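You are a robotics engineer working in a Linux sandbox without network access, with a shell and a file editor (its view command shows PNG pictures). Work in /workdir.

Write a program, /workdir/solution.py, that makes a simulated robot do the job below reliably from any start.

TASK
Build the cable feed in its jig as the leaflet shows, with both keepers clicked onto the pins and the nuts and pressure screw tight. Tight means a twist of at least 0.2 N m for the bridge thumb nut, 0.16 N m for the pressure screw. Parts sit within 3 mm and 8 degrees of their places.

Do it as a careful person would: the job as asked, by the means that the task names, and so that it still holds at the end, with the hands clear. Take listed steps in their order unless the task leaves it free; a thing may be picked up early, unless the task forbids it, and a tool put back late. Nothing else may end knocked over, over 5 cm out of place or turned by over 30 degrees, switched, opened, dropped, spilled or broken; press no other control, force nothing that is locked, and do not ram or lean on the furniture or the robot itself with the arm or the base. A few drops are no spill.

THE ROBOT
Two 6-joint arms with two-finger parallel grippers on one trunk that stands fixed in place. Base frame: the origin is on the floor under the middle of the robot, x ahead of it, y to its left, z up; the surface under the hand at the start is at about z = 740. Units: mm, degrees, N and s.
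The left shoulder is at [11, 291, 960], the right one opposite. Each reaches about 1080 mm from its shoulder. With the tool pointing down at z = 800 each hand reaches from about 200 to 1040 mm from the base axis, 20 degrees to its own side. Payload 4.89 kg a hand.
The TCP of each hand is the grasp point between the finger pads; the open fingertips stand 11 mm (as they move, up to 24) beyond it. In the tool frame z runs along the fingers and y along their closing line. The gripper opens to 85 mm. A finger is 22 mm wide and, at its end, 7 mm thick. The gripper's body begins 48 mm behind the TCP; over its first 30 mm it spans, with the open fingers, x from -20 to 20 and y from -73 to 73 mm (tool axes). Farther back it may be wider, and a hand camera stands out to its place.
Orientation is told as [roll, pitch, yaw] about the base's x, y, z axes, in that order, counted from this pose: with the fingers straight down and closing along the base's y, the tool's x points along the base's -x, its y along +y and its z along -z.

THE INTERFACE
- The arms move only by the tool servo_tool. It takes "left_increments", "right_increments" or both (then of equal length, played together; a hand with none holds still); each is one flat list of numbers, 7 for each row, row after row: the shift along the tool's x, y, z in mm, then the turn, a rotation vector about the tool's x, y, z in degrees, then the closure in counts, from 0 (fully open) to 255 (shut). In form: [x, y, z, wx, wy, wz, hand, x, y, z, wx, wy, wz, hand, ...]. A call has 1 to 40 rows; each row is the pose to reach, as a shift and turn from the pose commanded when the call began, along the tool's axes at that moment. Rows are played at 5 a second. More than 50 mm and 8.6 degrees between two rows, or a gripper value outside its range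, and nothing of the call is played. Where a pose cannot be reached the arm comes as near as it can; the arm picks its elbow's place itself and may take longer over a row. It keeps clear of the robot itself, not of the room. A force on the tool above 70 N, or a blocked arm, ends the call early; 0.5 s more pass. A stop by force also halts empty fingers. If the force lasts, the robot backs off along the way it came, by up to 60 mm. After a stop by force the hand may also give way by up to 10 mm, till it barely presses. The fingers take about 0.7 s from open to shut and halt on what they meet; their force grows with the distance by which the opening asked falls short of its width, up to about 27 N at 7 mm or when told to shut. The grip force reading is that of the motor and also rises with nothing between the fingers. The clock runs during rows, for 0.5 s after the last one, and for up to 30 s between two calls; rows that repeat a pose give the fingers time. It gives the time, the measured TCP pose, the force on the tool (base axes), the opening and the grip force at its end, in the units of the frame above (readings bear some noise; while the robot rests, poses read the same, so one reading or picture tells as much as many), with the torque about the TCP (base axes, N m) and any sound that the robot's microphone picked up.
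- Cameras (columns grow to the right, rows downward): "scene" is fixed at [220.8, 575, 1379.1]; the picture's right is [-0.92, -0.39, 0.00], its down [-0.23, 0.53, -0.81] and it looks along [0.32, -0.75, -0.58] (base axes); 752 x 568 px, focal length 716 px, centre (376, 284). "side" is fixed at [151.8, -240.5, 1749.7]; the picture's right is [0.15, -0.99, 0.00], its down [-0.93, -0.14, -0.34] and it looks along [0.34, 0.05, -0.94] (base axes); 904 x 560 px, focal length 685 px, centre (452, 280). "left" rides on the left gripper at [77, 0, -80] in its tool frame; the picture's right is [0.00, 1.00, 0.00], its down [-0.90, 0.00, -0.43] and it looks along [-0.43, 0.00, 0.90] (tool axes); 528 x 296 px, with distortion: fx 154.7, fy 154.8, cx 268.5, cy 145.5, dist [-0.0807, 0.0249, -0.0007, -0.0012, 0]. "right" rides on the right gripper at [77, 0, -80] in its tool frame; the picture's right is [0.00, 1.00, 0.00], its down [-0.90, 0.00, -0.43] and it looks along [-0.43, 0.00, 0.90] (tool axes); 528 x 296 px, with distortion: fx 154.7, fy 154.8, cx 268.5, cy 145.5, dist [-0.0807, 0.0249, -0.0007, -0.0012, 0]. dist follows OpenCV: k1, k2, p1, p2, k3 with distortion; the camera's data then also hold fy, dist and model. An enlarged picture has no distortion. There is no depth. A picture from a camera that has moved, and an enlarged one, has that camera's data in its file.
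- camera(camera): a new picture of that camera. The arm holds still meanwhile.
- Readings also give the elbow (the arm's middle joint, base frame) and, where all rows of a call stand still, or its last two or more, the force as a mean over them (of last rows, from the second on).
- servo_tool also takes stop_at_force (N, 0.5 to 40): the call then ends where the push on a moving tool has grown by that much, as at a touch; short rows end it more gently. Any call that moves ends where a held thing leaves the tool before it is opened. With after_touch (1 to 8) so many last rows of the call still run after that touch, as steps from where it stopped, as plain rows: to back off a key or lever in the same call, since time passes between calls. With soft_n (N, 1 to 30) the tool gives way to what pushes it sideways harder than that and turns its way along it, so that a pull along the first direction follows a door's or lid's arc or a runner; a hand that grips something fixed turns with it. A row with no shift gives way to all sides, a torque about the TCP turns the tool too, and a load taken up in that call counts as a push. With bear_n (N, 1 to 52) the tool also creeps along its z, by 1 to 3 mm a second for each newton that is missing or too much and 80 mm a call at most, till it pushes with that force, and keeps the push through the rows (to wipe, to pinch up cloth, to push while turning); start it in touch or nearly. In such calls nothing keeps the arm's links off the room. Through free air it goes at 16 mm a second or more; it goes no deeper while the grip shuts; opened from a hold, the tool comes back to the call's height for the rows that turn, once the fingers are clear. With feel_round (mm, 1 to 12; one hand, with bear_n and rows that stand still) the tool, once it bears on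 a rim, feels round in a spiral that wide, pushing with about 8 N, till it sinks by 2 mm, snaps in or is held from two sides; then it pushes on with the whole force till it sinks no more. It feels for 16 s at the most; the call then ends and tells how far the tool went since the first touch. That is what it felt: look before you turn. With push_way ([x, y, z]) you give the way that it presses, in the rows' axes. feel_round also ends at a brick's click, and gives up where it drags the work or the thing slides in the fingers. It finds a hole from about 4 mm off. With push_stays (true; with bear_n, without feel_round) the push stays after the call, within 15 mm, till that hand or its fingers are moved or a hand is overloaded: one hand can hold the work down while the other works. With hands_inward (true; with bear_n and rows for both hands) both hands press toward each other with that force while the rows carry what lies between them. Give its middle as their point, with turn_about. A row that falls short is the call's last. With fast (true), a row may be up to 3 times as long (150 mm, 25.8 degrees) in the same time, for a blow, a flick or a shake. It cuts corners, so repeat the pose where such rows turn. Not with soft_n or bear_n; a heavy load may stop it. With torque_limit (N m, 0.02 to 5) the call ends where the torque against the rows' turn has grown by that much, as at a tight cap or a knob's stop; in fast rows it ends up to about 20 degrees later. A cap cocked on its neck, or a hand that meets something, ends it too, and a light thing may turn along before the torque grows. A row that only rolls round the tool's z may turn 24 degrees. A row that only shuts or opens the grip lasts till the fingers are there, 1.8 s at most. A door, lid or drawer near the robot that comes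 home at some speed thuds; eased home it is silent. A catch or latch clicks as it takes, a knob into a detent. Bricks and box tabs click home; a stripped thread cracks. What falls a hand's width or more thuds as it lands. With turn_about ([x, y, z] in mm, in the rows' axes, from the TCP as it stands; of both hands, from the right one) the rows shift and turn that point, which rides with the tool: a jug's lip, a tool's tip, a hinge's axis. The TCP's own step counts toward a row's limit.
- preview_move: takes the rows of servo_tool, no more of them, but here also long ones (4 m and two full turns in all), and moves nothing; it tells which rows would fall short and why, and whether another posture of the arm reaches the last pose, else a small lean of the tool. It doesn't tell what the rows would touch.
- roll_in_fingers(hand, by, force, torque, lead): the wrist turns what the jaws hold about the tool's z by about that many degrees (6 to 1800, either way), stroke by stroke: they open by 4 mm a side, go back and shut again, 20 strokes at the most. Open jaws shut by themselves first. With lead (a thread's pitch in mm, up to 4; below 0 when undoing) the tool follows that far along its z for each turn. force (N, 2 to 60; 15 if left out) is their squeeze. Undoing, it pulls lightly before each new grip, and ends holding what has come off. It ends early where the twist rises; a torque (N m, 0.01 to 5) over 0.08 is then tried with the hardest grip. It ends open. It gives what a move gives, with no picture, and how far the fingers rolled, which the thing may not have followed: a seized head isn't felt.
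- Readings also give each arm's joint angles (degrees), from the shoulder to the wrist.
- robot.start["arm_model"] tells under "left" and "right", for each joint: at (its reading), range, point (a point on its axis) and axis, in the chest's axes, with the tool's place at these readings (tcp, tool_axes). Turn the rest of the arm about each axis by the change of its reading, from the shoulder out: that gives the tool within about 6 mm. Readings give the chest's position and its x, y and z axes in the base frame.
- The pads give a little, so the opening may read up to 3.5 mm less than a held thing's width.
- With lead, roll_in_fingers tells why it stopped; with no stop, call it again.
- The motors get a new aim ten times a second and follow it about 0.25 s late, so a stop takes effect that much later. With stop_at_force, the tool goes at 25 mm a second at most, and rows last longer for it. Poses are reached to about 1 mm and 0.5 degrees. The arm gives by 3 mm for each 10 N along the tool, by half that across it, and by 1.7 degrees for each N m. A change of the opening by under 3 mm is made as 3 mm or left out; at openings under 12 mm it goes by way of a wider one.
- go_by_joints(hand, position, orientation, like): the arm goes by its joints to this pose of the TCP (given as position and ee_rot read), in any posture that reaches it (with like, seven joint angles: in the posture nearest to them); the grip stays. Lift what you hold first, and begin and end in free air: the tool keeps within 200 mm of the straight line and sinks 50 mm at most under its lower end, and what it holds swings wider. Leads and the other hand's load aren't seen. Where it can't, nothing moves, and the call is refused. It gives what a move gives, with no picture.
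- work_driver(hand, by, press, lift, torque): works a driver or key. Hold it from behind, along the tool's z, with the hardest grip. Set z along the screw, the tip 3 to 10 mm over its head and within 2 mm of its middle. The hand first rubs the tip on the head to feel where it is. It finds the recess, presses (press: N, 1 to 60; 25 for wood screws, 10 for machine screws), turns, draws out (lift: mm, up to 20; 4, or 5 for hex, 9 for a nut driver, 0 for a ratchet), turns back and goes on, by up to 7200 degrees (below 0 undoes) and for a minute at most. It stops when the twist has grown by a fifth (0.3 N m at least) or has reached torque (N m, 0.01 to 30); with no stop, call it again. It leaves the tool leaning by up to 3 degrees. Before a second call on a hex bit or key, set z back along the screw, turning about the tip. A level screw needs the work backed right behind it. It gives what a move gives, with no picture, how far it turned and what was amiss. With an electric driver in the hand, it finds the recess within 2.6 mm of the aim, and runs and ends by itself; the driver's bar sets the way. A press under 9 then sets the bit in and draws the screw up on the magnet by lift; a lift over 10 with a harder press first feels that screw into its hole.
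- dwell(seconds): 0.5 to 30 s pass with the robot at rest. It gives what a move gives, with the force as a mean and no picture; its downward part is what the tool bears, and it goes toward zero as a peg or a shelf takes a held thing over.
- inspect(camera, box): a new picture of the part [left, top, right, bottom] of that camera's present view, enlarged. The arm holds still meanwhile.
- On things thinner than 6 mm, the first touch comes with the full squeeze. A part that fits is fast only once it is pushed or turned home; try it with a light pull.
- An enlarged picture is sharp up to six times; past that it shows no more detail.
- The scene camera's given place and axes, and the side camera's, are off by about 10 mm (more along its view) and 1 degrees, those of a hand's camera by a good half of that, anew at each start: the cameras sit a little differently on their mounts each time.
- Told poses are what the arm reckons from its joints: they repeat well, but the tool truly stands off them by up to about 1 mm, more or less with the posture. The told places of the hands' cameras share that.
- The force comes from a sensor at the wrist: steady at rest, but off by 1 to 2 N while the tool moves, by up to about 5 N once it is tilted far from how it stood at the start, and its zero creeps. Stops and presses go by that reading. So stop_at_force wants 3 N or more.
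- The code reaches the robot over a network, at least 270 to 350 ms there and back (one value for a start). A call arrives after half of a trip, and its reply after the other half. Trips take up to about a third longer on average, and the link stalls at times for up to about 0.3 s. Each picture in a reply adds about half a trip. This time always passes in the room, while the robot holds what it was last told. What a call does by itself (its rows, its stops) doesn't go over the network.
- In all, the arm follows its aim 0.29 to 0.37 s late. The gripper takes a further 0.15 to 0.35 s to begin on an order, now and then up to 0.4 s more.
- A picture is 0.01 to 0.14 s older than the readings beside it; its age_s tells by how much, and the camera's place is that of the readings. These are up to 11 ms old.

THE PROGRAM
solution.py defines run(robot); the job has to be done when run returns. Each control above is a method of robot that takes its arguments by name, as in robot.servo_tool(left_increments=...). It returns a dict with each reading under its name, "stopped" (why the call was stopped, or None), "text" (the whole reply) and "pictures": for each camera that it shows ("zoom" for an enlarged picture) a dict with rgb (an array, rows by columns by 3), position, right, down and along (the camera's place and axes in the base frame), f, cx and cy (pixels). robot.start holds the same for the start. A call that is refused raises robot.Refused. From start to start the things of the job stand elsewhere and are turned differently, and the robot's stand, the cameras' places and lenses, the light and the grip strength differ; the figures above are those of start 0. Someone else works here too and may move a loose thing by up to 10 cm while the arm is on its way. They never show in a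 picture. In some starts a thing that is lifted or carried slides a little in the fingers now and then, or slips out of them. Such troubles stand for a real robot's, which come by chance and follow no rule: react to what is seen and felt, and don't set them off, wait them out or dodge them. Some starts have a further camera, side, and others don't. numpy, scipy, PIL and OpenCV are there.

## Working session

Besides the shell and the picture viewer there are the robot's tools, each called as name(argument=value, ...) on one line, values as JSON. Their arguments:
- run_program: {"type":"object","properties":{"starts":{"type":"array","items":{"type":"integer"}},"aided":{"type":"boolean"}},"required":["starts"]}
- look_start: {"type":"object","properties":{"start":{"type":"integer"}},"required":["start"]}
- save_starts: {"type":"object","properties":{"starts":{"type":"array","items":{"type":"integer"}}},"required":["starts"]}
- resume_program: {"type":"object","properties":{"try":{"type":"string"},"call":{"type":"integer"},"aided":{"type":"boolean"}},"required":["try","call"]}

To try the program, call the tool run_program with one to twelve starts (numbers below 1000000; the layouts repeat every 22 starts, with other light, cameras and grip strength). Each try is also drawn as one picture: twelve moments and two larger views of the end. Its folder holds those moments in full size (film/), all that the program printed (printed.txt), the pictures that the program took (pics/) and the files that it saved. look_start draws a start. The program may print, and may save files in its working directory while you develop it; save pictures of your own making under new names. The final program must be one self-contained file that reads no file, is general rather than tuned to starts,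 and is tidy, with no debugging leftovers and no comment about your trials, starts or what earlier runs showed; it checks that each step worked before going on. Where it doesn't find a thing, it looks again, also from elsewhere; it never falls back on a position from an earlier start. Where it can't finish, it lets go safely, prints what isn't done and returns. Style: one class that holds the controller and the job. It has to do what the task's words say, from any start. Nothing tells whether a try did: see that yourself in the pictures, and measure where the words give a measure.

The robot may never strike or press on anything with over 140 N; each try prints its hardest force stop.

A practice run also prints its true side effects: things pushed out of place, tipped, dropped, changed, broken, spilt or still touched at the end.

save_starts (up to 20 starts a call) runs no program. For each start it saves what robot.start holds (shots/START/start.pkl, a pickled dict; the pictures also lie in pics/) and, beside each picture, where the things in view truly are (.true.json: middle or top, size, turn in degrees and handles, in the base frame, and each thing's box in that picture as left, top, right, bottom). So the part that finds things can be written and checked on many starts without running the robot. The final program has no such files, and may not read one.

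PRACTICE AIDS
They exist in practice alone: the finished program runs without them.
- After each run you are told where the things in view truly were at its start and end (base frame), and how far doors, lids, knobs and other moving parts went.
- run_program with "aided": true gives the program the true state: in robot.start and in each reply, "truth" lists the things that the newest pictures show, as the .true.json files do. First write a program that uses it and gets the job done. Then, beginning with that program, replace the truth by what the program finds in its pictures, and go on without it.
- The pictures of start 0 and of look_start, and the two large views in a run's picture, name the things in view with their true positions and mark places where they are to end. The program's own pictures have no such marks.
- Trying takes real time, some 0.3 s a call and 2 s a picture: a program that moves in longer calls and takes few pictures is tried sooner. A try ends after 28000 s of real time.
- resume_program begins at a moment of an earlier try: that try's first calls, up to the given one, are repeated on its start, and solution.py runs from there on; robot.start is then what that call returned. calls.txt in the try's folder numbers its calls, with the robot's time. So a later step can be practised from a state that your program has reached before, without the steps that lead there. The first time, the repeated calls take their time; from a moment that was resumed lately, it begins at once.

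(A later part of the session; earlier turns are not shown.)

```bash
cd /workdir/runs/018_start33; python3 - <<'E'
import glob,cv2,numpy as np
F=sorted(glob.glob('s*sight_load*.jpg'))
ims=[cv2.resize(cv2.imread(f)[40:260,130:400],None,fx=1.9,fy=1.9,interpolation=cv2.INTER_CUBIC) for f in F[12:18]]
cv2.imwrite('/workdir/pics/m.png',np.vstack([np.hstack(ims[0::2]),np.hstack(ims[1::2])]))
E
grep "fits" log.txt | sed -n 7,9p
```

```text
   fits [0.84, 0.84, 0.72, 0.82] [1.01, 0.98, 0.95]
   fits [0.35, 0.81, 0.8, 0.7] [0.87, 0.86, 0.84]
   fits [0.75, 0.81, 0.8, 0.77] [0.94, 0.9, 0.89]
```

View /workdir/pics/m.png

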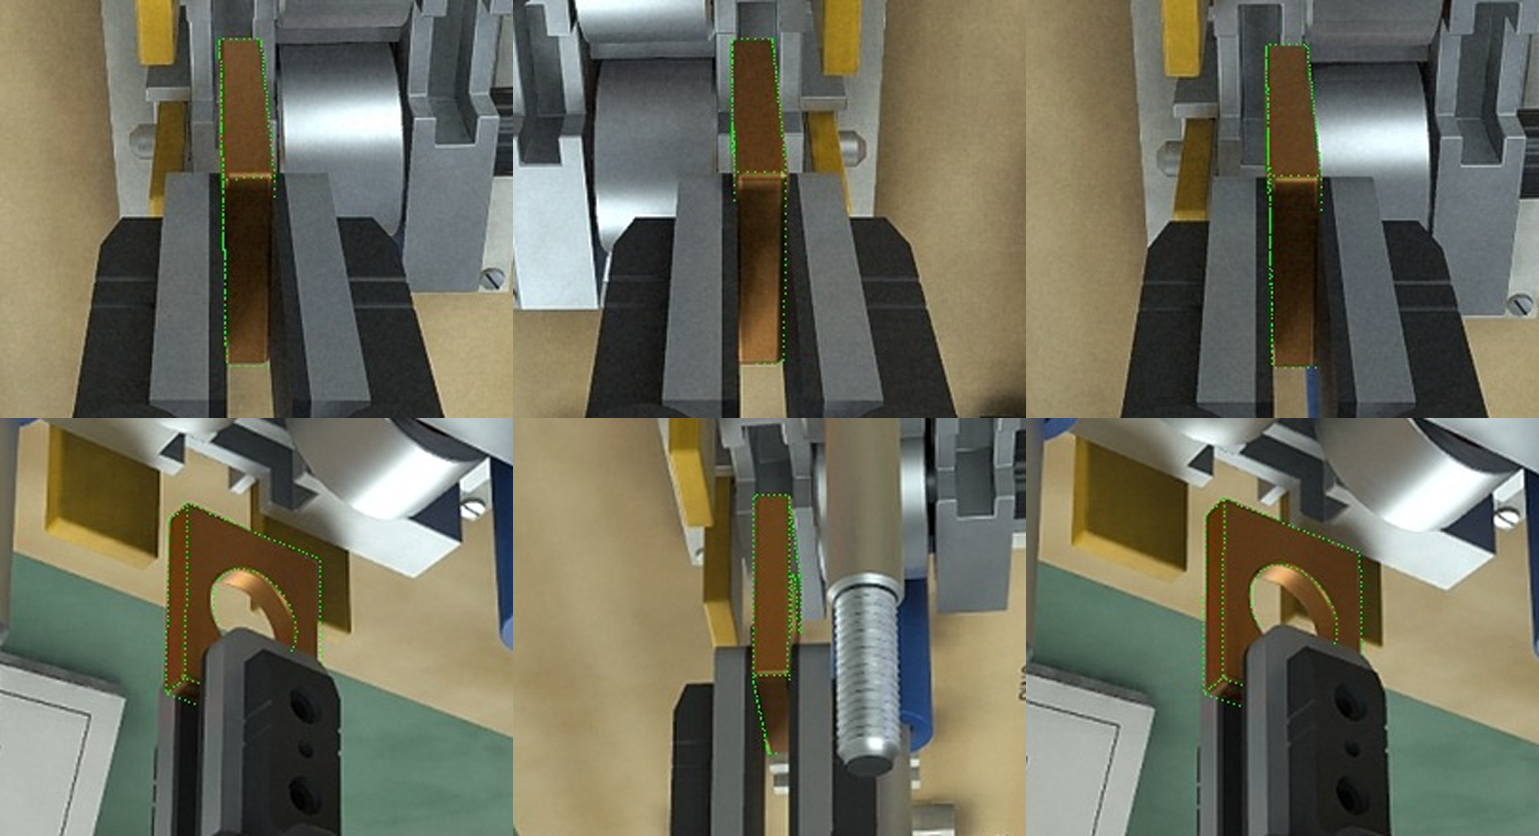

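```bash
cd /workdir && ls && wc -l src/*.py && cat build.py && cat dev/edit.py
```

```text
build.py
dev
mo.py
mont.py
pics
runs
shots
solution.py
src
src_bak_013
start0
tl.py
  223 src/a_geom.py
  237 src/b_models.py
  109 src/c_edges.py
  142 src/d_search.py
  243 src/d_spot.py
  138 src/e_plan.py
  671 src/f_class.py
 1763 total
"""python3 build.py [dev/harness.py [UNTIL [statefile]]]  -> solution.py"""
import sys,glob,re,pickle,zlib,base64
src=''.join(open(f).read() for f in sorted(glob.glob('/workdir/src/*.py')))
if len(sys.argv)>1:
    state=open(sys.argv[3]).read() if len(sys.argv)>3 else ''
    if state: print('resume at call',pickle.loads(zlib.decompress(base64.b64decode(state)))['calls'])
    src+='\n'+open('/workdir/dev/hook.py').read()+f'\nUNTIL={sys.argv[2] if len(sys.argv)>2 else 99}\nSTATE={state!r}\n'+open(sys.argv[1]).read()
else:
    src=''.join(l for l in src.splitlines(True) if '# DEV' not in l)
open('/workdir/solution.py','w').write(src)
import re
class Src:
    def __init__(s,p): s.p='/workdir/src/'+p; s.t=open(s.p).read()
    def span(s,name):
        m=re.search(r'^( *)(@[^\n]*\n *)?def '+name+r'\(',s.t,re.M); assert m,name
        ind=m.group(1); rest=s.t[m.end():]
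        e=re.search(r'\n\n+(?= {0,%d}\S)'%len(ind),rest)
        return m.start(), (m.end()+e.start()+1 if e else len(s.t)), (m.end()+e.end() if e else len(s.t))
    def swap(s,name,new):
        a,b,_=s.span(name); s.t=s.t[:a]+new.strip('\n')+'\n'+s.t[b:]
    def drop(s,name):
        a,_,c=s.span(name); s.t=s.t[:a]+s.t[c:]
    def sub(s,a,b,n=1):
        assert s.t.count(a)>=1,a
        assert n!=1 or s.t.count(a)==1,('many',a)
        s.t=s.t.replace(a,b)
    def save(s): open(s.p,'w').write(s.t)
```

```bash
cd /workdir && sed -n 1,420p src/f_class.py
```

```text
ATTEMPTS = 6
PROBES = [turn(Z * bearing)[:2, 0] * radius for radius, bearings in
          ((0, [0]), (0.9, (0, 180, 60, 240, 120, 300)), (1.8, range(30, 360, 40))) for bearing in bearings]


def counts_for(width):
    return int(np.clip(round((85.2 - width) * 3), 0, 255))


def placed(parts):
    return [(part.kind.body, part.pose) for part in parts]


def is_home(part, seat):
    askew = angle(part.pose[:3, 2], Z) if part.kind.twist else alike(part.kind, part.pose, seat)
    return gap(part.pose, seat)[0] < 2.4 and askew < 6


class CableFeed:
    """Builds the cable feed with two arms and their cameras. A step that goes wrong raises RuntimeError."""

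    def __init__(self, robot):
        self.robot = robot
        self.reply = robot.start
        self.left, self.right = self.hands = [self.new_hand("left", 1), self.new_hand("right", -1)]
        self.loose, self.fitted, self.heard = [], [], ""
        self.heights = heights_of(np.zeros((len(GRID_X), len(GRID_Y))))

    def new_hand(self, name, side):
        """What is known of a hand: base takes its readings to the jig's frame, lens corrects its camera's told pose."""
        hand = Record(name=name, side=side, base=np.eye(4), lens=np.eye(4), counts=0, wood=None, load=None,
                      parked=False, settled=3, optics=self.robot.start["pictures"][name])
        hand.aim = self.told(hand)
        hand.mount = inverse(hand.aim) @ make_view(hand.optics).told
        return hand

    # ------------------------------------------------------------ readings and motion

    def read(self, hand, what):
        return np.array(self.reply[f"{hand.name}_{what}"], float)

    def told(self, hand):
        return pose(self.read(hand, "position"),
                    Rotation.from_euler("xyz", self.read(hand, "ee_rot"), degrees=True).as_matrix() @ DOWN)

    def tool(self, hand):
        return hand.base @ self.told(hand)

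    def aimed(self, hand):
        return hand.base @ hand.aim

    def width(self, hand):
        return float(self.read(hand, "width"))

    def other(self, hand):
        return self.left if hand is self.right else self.right

    def nearer(self, T):
        return self.left if T[1, 3] > 0 else self.right

    def holder(self):
        return next((hand for hand in self.hands if hand.load), None)

    def command(self, control, **arguments):
        self.reply = getattr(self.robot, control)(**arguments)
        self.heard += " ".join(line for line in self.reply["text"].splitlines() if line.startswith("heard"))

    def rows(self, hand, poses):
        back = inverse(self.aimed(hand))
        return {hand.name + "_increments": [float(n) for T in poses for n in (*(back @ T)[:3, 3], *turn_of(back @ T), hand.counts)]}

    def lose_track(self, hand):
        hand.aim, hand.settled = self.told(hand), 0

    def track(self, hand):
        """In free air, draws the pose that the hand is thought to aim at toward the one that it reads."""
        error = inverse(hand.aim) @ self.told(hand)
        if np.linalg.norm(error[:3, 3]) > 1.5:
            hand.settled = 0
        hand.settled = min(hand.settled + 1, 4)
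        hand.aim = hand.aim @ nudge(np.r_[error[:3, 3], turn_of(error)] / hand.settled)

    def play(self, hand, poses, **options):
        """Runs the tool through poses; False if the robot stopped on the way."""
        hand.parked = False
        for first in range(0, len(poses), 40):
            batch = poses[first:first + 40]
            self.command("servo_tool", **self.rows(hand, batch), **options)
            hand.aim = inverse(hand.base) @ batch[-1]
            self.trace(hand, options)  # DEV
            if self.reply["stopped"]:
                self.lose_track(hand)
                return False
        return True

    def move(self, hand, goal, stride=35, **options):
        return self.play(hand, between(self.aimed(hand), goal, stride), **options)

    def glide(self, hand, poses):
        """Runs through poses in free air, where nothing should stop the hand or take its load."""
        for _ in range(2):
            arrived = self.play(hand, poses)
            self.check_load(hand)
            self.track(hand)
            if arrived and gap(self.tool(hand), poses[-1])[0] < 3:
                return
            print("glide missed", self.tool(hand)[:3, 3], poses[-1][:3, 3], self.reply["text"].replace("\n", " | ")[:700])  # DEV
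            if not arrived:
                break
            poses = between(self.aimed(hand), poses[-1], 15)
        raise RuntimeError(f"the {hand.name} hand was held up")

    def ease(self, hand):
        """Gives way by as much as the arm is strained, so that it barely presses."""
        R = self.told(hand)[:3, :3]
        force = R.T @ self.read(hand, "wrist_force")
        if np.linalg.norm(force) > 3:
            self.play(hand, [self.aimed(hand) @ pose(force * (0.15, 0.15, 0.3))] * 2)
        self.lose_track(hand)

    def route(self, hand, start, goal):
        """Poses from start to goal by way of a height at which the hand and its load pass over everything."""
        points = gripper(round(self.width(hand))).skin[::5]
        if hand.load:
            points = np.vstack([points, carry(hand.load.grip, hand.load.kind.body.skin[::5])])

        def raised(T):
            there = carry(T, points)
            return shifted(T, Z * max(0, (np.maximum(TRAVEL_Z, height_at(self.heights, there) + 20) - there[:, 2]).max()))

        over = [raised(T) for T in between(raised(start), raised(goal), 32, 7)]
        rise = between(start, raised(start), 25) if gap(start, raised(start))[0] > 0 else []
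        fall = between(over[-1], goal, 18) if gap(goal, over[-1])[0] > 0 else []
        return rise + rise[-1:] + over + over[-1:] + fall

    def travel(self, hand, goal):
        self.glide(hand, self.route(hand, self.aimed(hand), goal))

    def reaches(self, hand, poses):
        picks = sorted({*np.linspace(0, len(poses) - 1, 14).astype(int)})
        text = self.robot.preview_move(**self.rows(hand, [poses[i] for i in picks]))["text"]
        print("preview", text.replace("\n", " | ")[:400]) if "hand would fall short" in text else 0  # DEV
        return "hand would fall short" not in text

    def set_jaws(self, hand, width):
        hand.counts = counts_for(width)
        self.play(hand, [self.aimed(hand)] * 2)

    def park(self, hand):
        if not hand.parked:
            self.travel(hand, upright((-100, hand.side * 430, 300)))
            hand.parked = True

    # ------------------------------------------------------------ looking

    def look(self, hand, point, span):
        """An enlarged picture from the hand's camera that takes in about `span` mm round a point."""
        optics = hand.optics
        ahead = carry(inverse(self.tool(hand) @ hand.mount @ hand.lens), point)
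        slope = ahead[:2] / max(ahead[2], 1)
        square = slope @ slope
        bend = 1 + optics["dist"][0] * square + optics["dist"][1] * square ** 2
        size = np.array(optics["rgb"].shape[1::-1])
        half = size / 2 / np.clip(size[1] * max(ahead[2], 1) / (optics["f"] * span), 1, 6)
        middle = np.clip((optics["cx"], optics["cy"]) + optics["f"] * bend * slope, half, size - half)
        box = [int(round(n)) for n in (*(middle - half), *(middle + half))]
        view = make_view(self.robot.inspect(camera=hand.name, box=box)["pictures"]["zoom"])
        view.eye, view.wood, view.point = hand.base @ view.told @ hand.lens, hand.wood, np.array(point, float)
        view.hand = gripper(round(self.width(hand))).jaws, self.tool(hand)
        return view

    def viewpoint(self, hand, point, away, yaw=0.0, pitch=0.0):
        """The tool pose from which the camera sees a point straight ahead, clear of the fingers."""
        R = turn(Z * yaw) @ turn(Y * pitch) @ DOWN
        sight = R @ hand.mount[:3, :3] @ unit((0, -0.2, 1))
        return pose(point - away * sight - R @ hand.mount[:3, 3], R)

    def find_bench(self, hand):
        """Finds the board from high up and takes the jig's frame from it, roughly."""
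        for x, y, yaw in ((520, 0, 0), (440, 120, 15), (620, 120, -15)):
            spot = np.array([x, hand.side * y, BOARD_HEIGHT])
            self.move(hand, self.viewpoint(hand, spot, 450, yaw, 10))
            board = find_board(self.look(hand, spot, 740))
            if board:
                hand.base, hand.wood = inverse(board.pose), board.wood
                return
        raise RuntimeError("the board is not in sight")

    def calibrate(self, hand):
        """Looks at the jig from several sides to learn where it stands and how the camera sits on the hand."""
        middle, views, sights = 40 * Z, [], []
        for away, yaw, pitch in ((300, 0, 10), (240, 0, -15), (230, 0, 30), (250, 90, 0), (260, -90, 0),
                                 (230, 50, 25), (330, -45, -10)):
            self.move(hand, self.viewpoint(hand, middle, away, yaw, pitch))
            print("calib pose", gap(self.tool(hand), self.aimed(hand)), self.reply["text"].replace("\n", " | ")[:700]) if gap(self.tool(hand), self.aimed(hand))[0] > 2 else 0  # DEV
            self.track(hand)
            view = self.look(hand, middle, 216)
            guesses = [pose(Z * z, turn(Z * twist)) for z in range(-24, 25, 8) for twist in (-4, 0, 4)]
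            fits = [refine([view], JIG, T, [20, 20, 20, 2, 2, 5], (4, 3, 2, 1.5, 1, 0.6))
                    for _, T in search([view], JIG, guesses, 48, grain=1.5)[:4]]
            T, found = max(fits, key=lambda fit: fit[1])
            print("   view", [(round(f, 2), P[:3, 3].round(1), turn_of(P).round(1)) for P, f in fits]) if VERBOSE else 0  # DEV
            if found > 0.6:
                views.append(view)
                sights.append(inverse(view.eye) @ T)
        if len(views) < 4:
            raise RuntimeError("the jig is not in sight")
        corners = JIG.points[::150]

        def place(x):
            return [inverse(hand.base @ view.told @ nudge(x[:6])) @ nudge(x[6:]) for view in views]

        def misses(x):
            return np.concatenate([(carry(A, corners) - carry(B, corners)).ravel() for A, B in zip(place(x), sights)])

        x = least_squares(misses, np.zeros(12), loss="soft_l1").x
        hiding = [[(view.hand[0], inverse(view.eye) @ view.hand[1])] for view in views]
        x, found, _ = fit_edges(views, JIG, place, x, [15, 15, 25, 2, 2, 2, 50, 50, 20, 0.2, 0.2, 9], (1.5, 1, 0.7, 0.5), hiding)
        if found < 0.6:
            raise RuntimeError("the views of the jig do not agree")
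        hand.lens, hand.base = nudge(x[:6]), inverse(nudge(x[6:])) @ hand.base
        print("calib", hand.name, len(views), x[:6], round(found, 2), "jig at", inverse(hand.base)[:3, 3], turn_of(inverse(hand.base)))  # DEV

    # ------------------------------------------------------------ finding the parts

    def survey(self, lap=0):
        """Looks the bench over for all the parts that are not fitted yet, from other places in each round."""
        views = []
        for hand in sorted(self.hands, key=lambda hand: hand.parked):
            self.park(self.other(hand))
            hand.counts = 0
            for x, y in ((-100, 90), (-100, 290), (80, 290), (80, 90)):
                spot = np.array([x, hand.side * y, 0.0])
                start = spot + (-45 * (lap % 2), hand.side * 55 * (lap % 3), 0)
                self.travel(hand, self.viewpoint(hand, start, 340 + 30 * lap, 0, 5))
                views.append(self.look(hand, start + Y * hand.side * (20 if y < 200 else -20), 340 + 70 * lap))
        self.loose, taken = take_stock(views, [kind for kind, _ in STEPS[len(self.fitted):]], self.fitted)
        self.heights = heights_of(taken)
        print("survey", lap, [(p.kind.name.split()[1], p.pose[:3, 3].round().astype(int).tolist(), round(p.pose[2, 2], 1), round(p.score, 2)) for p in self.loose])  # DEV

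    def examine(self, hand, part):
        """Looks at a part closely from two sides; gives what lies there, or None."""
        spot, views = part.pose[:3, 3], []
        self.park(self.other(hand))
        for offset in ((0, -90, 0), (-50, 90, 0)):
            self.travel(hand, shifted(self.viewpoint(hand, spot, 270), offset))
            views.append(self.look(hand, spot, 60 + 1.9 * part.kind.radius))
        group = next(group for group in LOOKALIKES if any(kind is part.kind for kind in group))
        find = likeliest(recognise(views, kind, spot[:2], 9, 0.6, [part.pose] * (kind is part.kind)) for kind in group)
        find = polish(views, find)
        print("examine", part.kind.name, "->", find.kind.name, find.pose[:3, 3], find.pose[2, :3], round(find.score, 2), round(find.found, 2))  # DEV
        return find if find.score > 0.62 and find.found > 0.45 else None

    def locate(self, kind):
        """A loose part of a kind, closely looked at."""
        for lap in range(4):
            for part in sorted((part for part in self.loose if part.kind is kind), key=lambda part: abs(part.pose[1, 3])):
                find = self.examine(self.nearer(part.pose), part)
                self.loose = [other for other in self.loose if other is not part] + [find] * (find is not None)
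                if find and find.kind is kind:
                    return find
            if lap < 3:
                self.survey(lap)
        raise RuntimeError(f"no {kind.name} is in sight")

    # ------------------------------------------------------------ taking the parts

    def obstacles(self, but=None):
        return FIXTURES + placed(part for part in self.loose + self.fitted if part is not but)

    def check_load(self, hand):
        if hand.load and self.width(hand) < max(hand.load.width - 4.5, 1.2):
            name, hand.load = hand.load.kind.name, None
            raise RuntimeError(f"the {name} slipped out of the fingers")

    def clasp(self, hand, kind, hold, grip):
        """Shuts the fingers on a part and makes sure that they have it."""
        self.set_jaws(hand, 0)
        print("clasp", kind.name, hold.width, self.width(hand))  # DEV
        if not max(hold.width - 4, 1.2) < self.width(hand) < hold.width + 2.5:
            self.set_jaws(hand, hold.width + 12)
            self.move(hand, backed(self.aimed(hand), STAND_OFF), 10)
            raise RuntimeError(f"the fingers missed the {kind.name}")
        hand.load = Record(kind=kind, grip=grip, width=hold.width, chances=2 * any(hold is other for other in kind.holds))

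    def reach_for(self, hand, kind, goal):
        if not self.move(hand, goal, 5, stop_at_force=7):
            self.move(hand, backed(goal, STAND_OFF), 10)
            raise RuntimeError(f"something was in the way to the {kind.name}")

    def grasp(self, hand, part, plan):
        """Shuts a hand on a part as planned, after a last look from just over it."""
        kind, hand.counts = part.kind, counts_for(plan.opening)
        self.park(self.other(hand))
        self.travel(hand, backed(plan.tool, STAND_OFF))
        view, screens = self.look(hand, part.pose[:3, 3], 35 + 1.8 * kind.radius), self.obstacles(part)
        seen = finds_of([view], kind, [part.pose], 5, 0.45, [view.hand, *screens])[0]
        T, found = refine([view], kind.body, seen.pose, [2, 2, 0.3, 0.4, 0.4, 3], FINE, screens)
        print("last look", round(seen.score, 2), round(found, 2), T[:3, 3] - part.pose[:3, 3], turn_of(T @ inverse(part.pose)))  # DEV
        self.sketch(view, (kind.body, T))  # DEV
        if found < 0.4:
            raise RuntimeError(f"the {kind.name} is no longer where it was")
        grip = inverse(plan.tool) @ part.pose
        goal = spun_like(kind, T, part.pose) @ inverse(grip)
        self.move(hand, backed(goal, STAND_OFF - 10))
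        self.reach_for(hand, kind, goal)
        self.clasp(hand, kind, plan.hold, grip)
        self.loose = [other for other in self.loose if other is not part]

    def sight_load(self, hand, corrections=(np.eye(4), np.eye(4))):
        """Measures with both hands' cameras how a part sits in the fingers; corrections mend the cameras' poses."""
        load, tool = hand.load, self.tool(hand)
        expected = tool @ load.grip
        views = [self.look(looker, expected[:3, 3], 34 + 1.7 * load.kind.radius) for looker in (hand, self.other(hand))]
        for view, correction in zip(views, corrections):
            view.eye = correction @ view.eye
        screens = [(gripper(round(load.width)).screen, tool)] + FIXTURES + placed(self.fitted)
        T, found = in_fingers(views, load, tool, screens)
        grip = inverse(tool) @ spun_like(load.kind, T, expected)
        print("in hand", round(found, 2), grip[:3, 3] - load.grip[:3, 3], turn_of(grip @ inverse(load.grip)))  # DEV
        for view in views: self.sketch(view, (load.kind.body, T), screens=screens)  # DEV
        if found < 0.4:
            load.chances = 0
            raise RuntimeError(f"the {load.kind.name} lies badly in the fingers")
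        load.grip = grip

    def watch(self, hand):
        """Takes the other hand to where its camera best sees this hand's part from a second direction."""
        watcher, load, tool = self.other(hand), hand.load, self.tool(hand)
        T, holding = tool @ load.grip, (gripper(round(load.width)), tool)
        screens = [holding, (load.kind.body, T)] + FIXTURES + placed(self.fitted)

        def merit(place):
            eye, shown = (place @ watcher.mount)[:3, 3], 1
            points = carry(T, contour(load.kind.body, carry(inverse(T), eye))[0])
            for body, at in screens:
                shown *= open_to(body, carry(inverse(at), points), carry(inverse(at), eye))
            return shown.sum() * np.sin(np.radians(angle(eye - T[:3, 3], (tool @ hand.mount - T)[:3, 3])))

        watcher.counts = 0
        places = [self.viewpoint(watcher, T[:3, 3], 300, -watcher.side * yaw, pitch)
                  for yaw in (105, 85, 60, 35) for pitch in (-45, -30)]
        for place in sorted(places, key=merit, reverse=True):
            way = self.route(watcher, self.aimed(watcher), place)
            if room_for(place, 85, [holding], self.heights) > 5 and self.reaches(watcher, way):
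                print("watch", attitude(place), [round(merit(p)) for p in places])  # DEV
                return self.glide(watcher, way)
        raise RuntimeError(f"the {load.kind.name} cannot be seen in the fingers")

    def hand_over(self, giver):
        """Passes the part to the other hand, which takes it the way it is to be fitted."""
        taker, kind = self.other(giver), giver.load.kind
        point = np.array([-110, giver.side * 60, 240.0])
        for (hold, relative), heading in itertools.product(
                itertools.islice(receptions(kind, giver.load.grip, giver.load.width), 4), (0, 25, -25, 50, -50)):
            offer = meeting(relative, turn(Z * heading) @ (Y * -giver.side), point)
            wait = backed(offer @ relative, STAND_OFF)
            if (max(abs(attitude(T)[6]) for T in (offer, wait)) < 125
                    and self.reaches(giver, self.route(giver, self.aimed(giver), offer))
                    and self.reaches(taker, self.route(taker, self.aimed(taker), wait) + [offer @ relative])):
                break
        else:
            raise RuntimeError(f"the {kind.name} cannot be passed on")
        print("meeting", heading, attitude(offer), attitude(wait))  # DEV
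        self.travel(giver, offer)
        taker.counts = counts_for(hold.width + 10)
        self.travel(taker, backed(wait, 70))
        self.glide(taker, between(backed(wait, 70), wait, 15))
        self.check_load(giver)
        grip = inverse(relative) @ giver.load.grip
        self.sight_load(giver)
        goal = self.tool(giver) @ giver.load.grip @ inverse(grip)
        self.move(taker, backed(goal, STAND_OFF - 10))
        self.reach_for(taker, kind, goal)
        self.clasp(taker, kind, hold, grip)
        width, giver.load = giver.load.width, None
        self.set_jaws(giver, width + 9)
        self.glide(giver, between(offer, backed(offer, 40), 10) + between(backed(offer, 40), backed(offer, 120), 30))
        self.park(giver)
        self.check_load(taker)
        return taker

    def set_down(self, hand):
        """Lays the hand's part on a free spot, as it rests most readily, and lets go of it."""
        load, kind = hand.load, hand.load.kind
        self.park(self.other(hand))
        spot = free_spot(kind, self.obstacles(), self.heights, hand.side)
        poses = np.array([shifted(T @ twin, spot) for T in resting_poses(kind) for twin in kind.twins[::1 if kind.axis is None else 2]])
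        leans, yaws = leans_and_yaws(poses @ inverse(load.grip))
        askew = np.array([alike(kind, T, np.eye(4)) for T in poses])
        for T in poses[np.argsort(leans + askew / 10 + 100 * (np.abs(yaws) > 105))][:200]:
            if room_for(T @ inverse(load.grip), load.width + 9, self.obstacles() + FLOORS, self.heights) > 1.5:
                break
        goal = T @ inverse(load.grip)
        self.travel(hand, shifted(goal, 12 * Z))
        self.move(hand, shifted(goal, -3 * Z), 1.5, stop_at_force=4)
        print("set down", spot, attitude(goal), T[2, :3], self.tool(hand)[:3, 3] - goal[:3, 3])  # DEV
        self.loose.append(Record(kind=kind, pose=T, score=1.0))
        self.let_go(hand)

    def let_go(self, hand):
        self.ease(hand)
        width, hand.load = hand.load.width, None
        self.set_jaws(hand, max(width + 9, self.width(hand)))
        self.glide(hand, between(self.aimed(hand), backed(self.aimed(hand), 30), 10))

    def choose_grasp(self, part, purposes):
        """The hand, the plan and the first of the purposes for which a part can be got at."""
        near = self.nearer(part.pose)
        for hand, purpose in itertools.product((near, self.other(near)), purposes):
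            for plan in plan_grasps(part, purpose, self.obstacles(part) + FLOORS, self.heights)[:6]:
                if self.reaches(hand, self.route(hand, self.aimed(hand), backed(plan.tool, STAND_OFF)) + [plan.tool]):
                    print("plan", hand.name, purpose, round(plan.cost, 1), plan.opening, attitude(plan.tool))  # DEV
                    return hand, plan, purpose
        raise RuntimeError(f"the {part.kind.name} cannot be got at")

    def take(self, kind):
        """Gets a part of a kind into a hand, held the way it is to be fitted; gives that hand."""
```

```bash
cd /workdir && sed -n 420,700p src/f_class.py
```

```text
        """Gets a part of a kind into a hand, held the way it is to be fitted; gives that hand."""
        for _ in range(3):
            part = self.locate(kind)
            hand, plan, purpose = self.choose_grasp(part, ("fit", "pass", "shift"))
            self.grasp(hand, part, plan)
            self.glide(hand, between(self.aimed(hand), shifted(self.aimed(hand), 24 * Z), 8))
            if purpose != "shift":
                return hand if purpose == "fit" else self.hand_over(hand)
            self.set_down(hand)
        raise RuntimeError(f"the {kind.name} cannot be taken the right way")

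    # ------------------------------------------------------------ fitting the parts

    def best_twin(self, hand, seat):
        """Of the poses that are the same to the part in its seat, the one that suits the hand best."""
        load, kind = hand.load, hand.load.kind
        tools = seat @ kind.twins @ inverse(load.grip)
        leans, yaws = leans_and_yaws(tools)
        costs = leans / 8 + np.abs(yaws) / 60 + 0.5 * tools[:, 1, 0] * np.sign(seat[1, 3]) + 100 * (np.abs(yaws) > 115)
        rooms = {i: room_for(shifted(tools[i], -kind.way * kind.drop), load.width + 9, self.obstacles(), self.heights)
                 for i in np.argsort(costs)[:8]}
        best = min(rooms, key=lambda i: costs[i] - min(rooms[i], 2))
        print("twin", attitude(tools[best]), "room", round(rooms[best], 1))  # DEV
        return kind.twins[best]

    def sight_jig(self, hand, seat, screens):
        """Looks at the jig round a seat; gives the view and the jig's pose as this hand finds it from here."""
        view = self.look(hand, (*seat[:2, 3] / 2, max(seat[2, 3] * 0.8, 45)), 150)
        T, found = refine([view], JIG, np.eye(4), [1.2, 1.2, 0.3, 0.1, 0.1, 0.3], FINE, screens + placed(self.fitted))
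        print("jig seen", hand.name, round(found, 2), T[:3, 3], turn_of(T))  # DEV
        self.sketch(view, (JIG, T), screens=screens + placed(self.fitted))  # DEV
        return view, T if found > 0.4 else np.eye(4)

    def align(self, hand, home, out):
        """Measures the held part and its seat, and sets the part `out` mm before it; gives the pose that seats it."""
        load, kind = hand.load, hand.load.kind
        self.watch(hand)
        held = [(gripper(round(load.width)).screen, self.tool(hand)), (kind.body, self.tool(hand) @ load.grip)]
        (near, T), (far, theirs) = (self.sight_jig(looker, home, held) for looker in (hand, self.other(hand)))
        far.eye = T @ inverse(theirs) @ far.eye
        self.sight_load(hand, (np.eye(4), T @ inverse(theirs)))
        for part in self.fitted:
            if part.kind is CARRIERS.get(kind.name):
                screens = held + FIXTURES + placed(other for other in self.fitted if other is not part)
                own, found = refine([near, far], part.kind.body, T @ part.pose, [1.5, 1.5, 0.3, 0.3, 0.3, 1.5], FINE, screens)
                print("carrier seen", round(found, 2), own[:3, 3], turn_of(own))  # DEV
                T = own @ inverse(part.kind.seats[0]) if found > 0.4 else T
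        goal = T @ home @ inverse(load.grip)
        self.glide(hand, between(self.aimed(hand), shifted(goal, -kind.way * out), 4))
        return goal

    def line_up(self, hand, seat):
        """Brings the part before its seat; gives the tool pose that would seat it."""
        load, kind = hand.load, hand.load.kind
        home = seat @ self.best_twin(hand, seat)
        waiting = shifted(home @ inverse(load.grip), -kind.way * (kind.hover + 6))
        if gap(self.tool(hand), waiting)[0] > 25:
            self.park(self.other(hand))
            self.travel(hand, waiting)
        return self.align(hand, home, kind.hover - 3)

    def take_again(self, part, seat):
        """Takes hold of a part that is not home and sets it straight; gives the hand and its pose that would seat it."""
        hand, plan, _ = self.choose_grasp(part, ("fit",))
        self.grasp(hand, part, plan)
        home = pose(seat[:3, 3], part.pose[:3, :3]) if part.kind.twist else spun_like(part.kind, seat, part.pose)
        goal = home @ inverse(hand.load.grip)
        self.move(hand, shifted(goal, -part.kind.way * self.shortfall(hand, goal)), 1, stop_at_force=10)
        return hand, goal

    def shortfall(self, hand, goal):
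        return float((goal[:3, 3] - self.tool(hand)[:3, 3]) @ hand.load.kind.way)

    def press(self, hand, force, rows):
        """Bears on the part along its way with a force."""
        way = self.aimed(hand)[:3, :3].T @ hand.load.kind.way
        self.play(hand, [self.aimed(hand)] * rows, bear_n=force, push_way=[float(n) for n in way])
        self.ease(hand)
        self.check_load(hand)

    def back_out(self, hand, goal, trouble):
        """Draws the part out of its seat again and gives up on this go."""
        hand.load.chances -= 1
        self.move(hand, shifted(goal, -hand.load.kind.way * hand.load.kind.hover), 4)
        raise RuntimeError(trouble)

    def insert(self, hand, goal):
        """Slides the part in as far as it goes freely; where it is caught too soon, tries the spots round about."""
        kind, target, least = hand.load.kind, goal, np.inf
        across = np.array([np.cross(kind.way, Y), Y])
        for _ in range(28):
            self.move(hand, shifted(target, -kind.way * (kind.drop or -2.5)), 2, stop_at_force=7)
            self.check_load(hand)
            short = self.shortfall(hand, goal)
            print("insert", (target - goal)[:3, 3], self.tool(hand)[:3, 3] - goal[:3, 3], turn_of(self.tool(hand) @ inverse(goal)))  # DEV
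            if short < kind.drop + kind.catch + 2:
                return
            if short < least - 3:
                least, reached = short, self.tool(hand)[:3, 3] + kind.way * short
                targets = [pose(reached + probe @ across, goal[:3, :3]) for probe in PROBES[target is goal:]]
            if not targets:
                break
            target = targets.pop(0)
            self.play(hand, [shifted(self.aimed(hand), -2.5 * kind.way), shifted(target, -(short + 2.5) * kind.way)])
        self.back_out(hand, goal, f"the {kind.name} does not go in")

    def push_through(self, hand, goal):
        """Pushes a pin on through its roller till its head meets the wall."""
        for force in (14, 14, 18, None):
            if self.shortfall(hand, goal) < 1:
                return
            if force is None:
                self.back_out(hand, goal, "the axle pin sticks")
            self.press(hand, force, 8 + int(self.shortfall(hand, goal) / 2))
            print("pushed", force, self.tool(hand)[:3, 3] - goal[:3, 3])  # DEV

    def click_on(self, hand, goal):
        """Presses a keeper down on its pin till it snaps."""
        for force in (18, 28, 38, None):
            if "snap" in self.heard or "click" in self.heard:
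                return
            if force is None:
                self.back_out(hand, goal, "the pin keeper does not click")
            self.press(hand, force, 10)
            print("pressed", force, self.tool(hand)[:3, 3] - goal[:3, 3])  # DEV

    def tighten(self, hand, goal):
        """Turns a nut or the screw till the wrist feels its twist, and unwinds the wrist; False if it never does."""
        load, wrist = hand.load, self.read(hand, "joint angles")[-1]
        self.ease(hand)
        self.park(self.other(hand))
        for _ in range(5):
            self.command("roll_in_fingers", hand=hand.name, by=1800, lead=PITCH, torque=load.kind.twist)
            self.lose_track(hand)
            print("rolled", self.tool(hand)[:3, 3] - goal[:3, 3], attitude(self.tool(hand))[6], self.width(hand), self.reply["text"].split("chest axes")[-1].replace("\n", " | ")[-150:])  # DEV
            if self.reply["stopped"]:
                break
        tight = "torque asked for" in (self.reply["stopped"] or "")
        self.set_jaws(hand, max(load.width + 13, self.width(hand)))
        wound = self.read(hand, "joint angles")[-1] - wrist
        self.play(hand, [self.aimed(hand) @ spin(Z * by) for by in np.linspace(0, -wound, 18)])
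        return tight

    def put_in(self, hand, goal):
        """Works the hand's part home and lets go of it."""
        kind, self.heard = hand.load.kind, ""
        self.insert(hand, goal)
        if kind is PIN:
            self.push_through(hand, goal)
        if kind is KEEPER:
            self.click_on(hand, goal)
        secure = not kind.twist or self.tighten(hand, goal)
        self.let_go(hand)
        if not secure:
            raise RuntimeError(f"the {kind.name} is not tight")

    def jog_yoke(self):
        """Circles the yoke about its place, so that a bushing that stands on it drops into its hole; gives the hand."""
        yoke = next(part for part in self.fitted if part.kind is YOKE)
        hand, plan, _ = self.choose_grasp(yoke, ("fit",))
        self.grasp(hand, yoke, plan)
        goal = yoke.pose @ inverse(hand.load.grip)
        self.play(hand, [shifted(goal, turn(Z * 36 * k) @ X * min(1.4, (36 - k) / 18)) for k in range(37)])
        self.let_go(hand)
        return hand

    def check_seat(self, hand, kind, seat):
        """Looks at a seat from two sides; gives the part that is in it or on the way into it, or None."""
        views, screens = [], FIXTURES + placed(self.fitted)
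        self.park(self.other(hand))
        for offset in ((30, -70, 0), (-30, 70, 0)):
            self.travel(hand, shifted(self.viewpoint(hand, seat[:3, 3], 290 - 0.85 * seat[2, 3]), offset))
            views.append(self.look(hand, seat[:3, 3], 45 + 1.6 * kind.radius))
        seats = [seat @ spin(Z * by) for by in range(0, 60 if kind is SCREW else 1, 6)]
        lane = [shifted(T, -kind.way * out) for T in seats for out in range(0, kind.hover, 2)]
        finds = []
        for poses, reach, favour in ((seats, 0, 0.08), (lane, 2, 0)):
            lead = finds_of(views, kind, poses, reach, 0.4, screens)[0]
            T, found = refine(views, kind.body, lead.pose, [2, 2, 2, 3, 3, 3], (2, *FINE), screens)
            finds.append(finds_of(views, kind, [T], 0, 0.4, screens)[0])
            print("seated", kind.name, round(found, 2), round(finds[-1].score, 2), T[:3, 3] - seat[:3, 3], turn_of(T))  # DEV
            finds[-1].score += found + favour
        part = likeliest(finds)
        for view in views: self.sketch(view, (kind.body, part.pose), screens=screens)  # DEV
        return part if part.score > 1.0 else None

    # ------------------------------------------------------------ the job

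    def attempt(self, kind, seat, first):
        """One go at fitting a part, from whatever state the last go has left."""
        part = None
        if self.holder() and not self.holder().load.chances:
            self.set_down(self.holder())
        elif not self.holder() and not first:
            part = self.check_seat(self.nearer(seat), kind, seat)
            if part is None:
                self.survey()
            elif is_home(part, seat) and not kind.twist:
                return
        if part is None:
            hand = self.holder() or self.take(kind)
            self.put_in(hand, self.line_up(hand, seat))
        elif kind is BUSHING and gap(part.pose, seat)[0] < kind.catch + 2:
            hand = self.jog_yoke()
        else:
            hand, goal = self.take_again(part, seat)
            self.put_in(hand, goal)
        part = self.check_seat(hand, kind, seat)
        if part is None or not is_home(part, seat):
            raise RuntimeError(f"the {kind.name} is not in its place")

    def step(self, kind, seat):
        for count in range(ATTEMPTS):
            try:
                self.attempt(kind, seat, count == 0)
                return self.fitted.append(Record(kind=kind, pose=seat))
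            except (RuntimeError, self.robot.Refused) as trouble:
                print(f"Trouble: {trouble}.")
        raise RuntimeError(f"the {kind.name} could not be fitted")

    def prepare(self):
        self.move(self.right, upright((450, -520, 1060)))
        for hand in self.hands:
            self.find_bench(hand)
            self.calibrate(hand)
            self.park(hand)
        self.survey()

    def withdraw(self):
        """Lays down whatever the hands still hold and takes them clear of the work."""
        for hand in sorted(self.hands, key=lambda hand: hand.load is None):
            try:
                if hand.load:
                    self.set_down(hand)
                if hand.wood is not None:
                    self.park(hand)
            except (RuntimeError, self.robot.Refused) as trouble:
                print(f"Trouble: {trouble}.")

    def build(self):
        try:
            self.prepare()
            for kind, seat in STEPS:
                self.step(kind, seat)
            print("The cable feed is built.")
        except (RuntimeError, self.robot.Refused) as trouble:
            print(f"Stopped: {trouble}. Not fitted: {', '.join(kind.name for kind, _ in STEPS[len(self.fitted):])}.")
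        self.withdraw()


def run(robot):
    CableFeed(robot).build()
```

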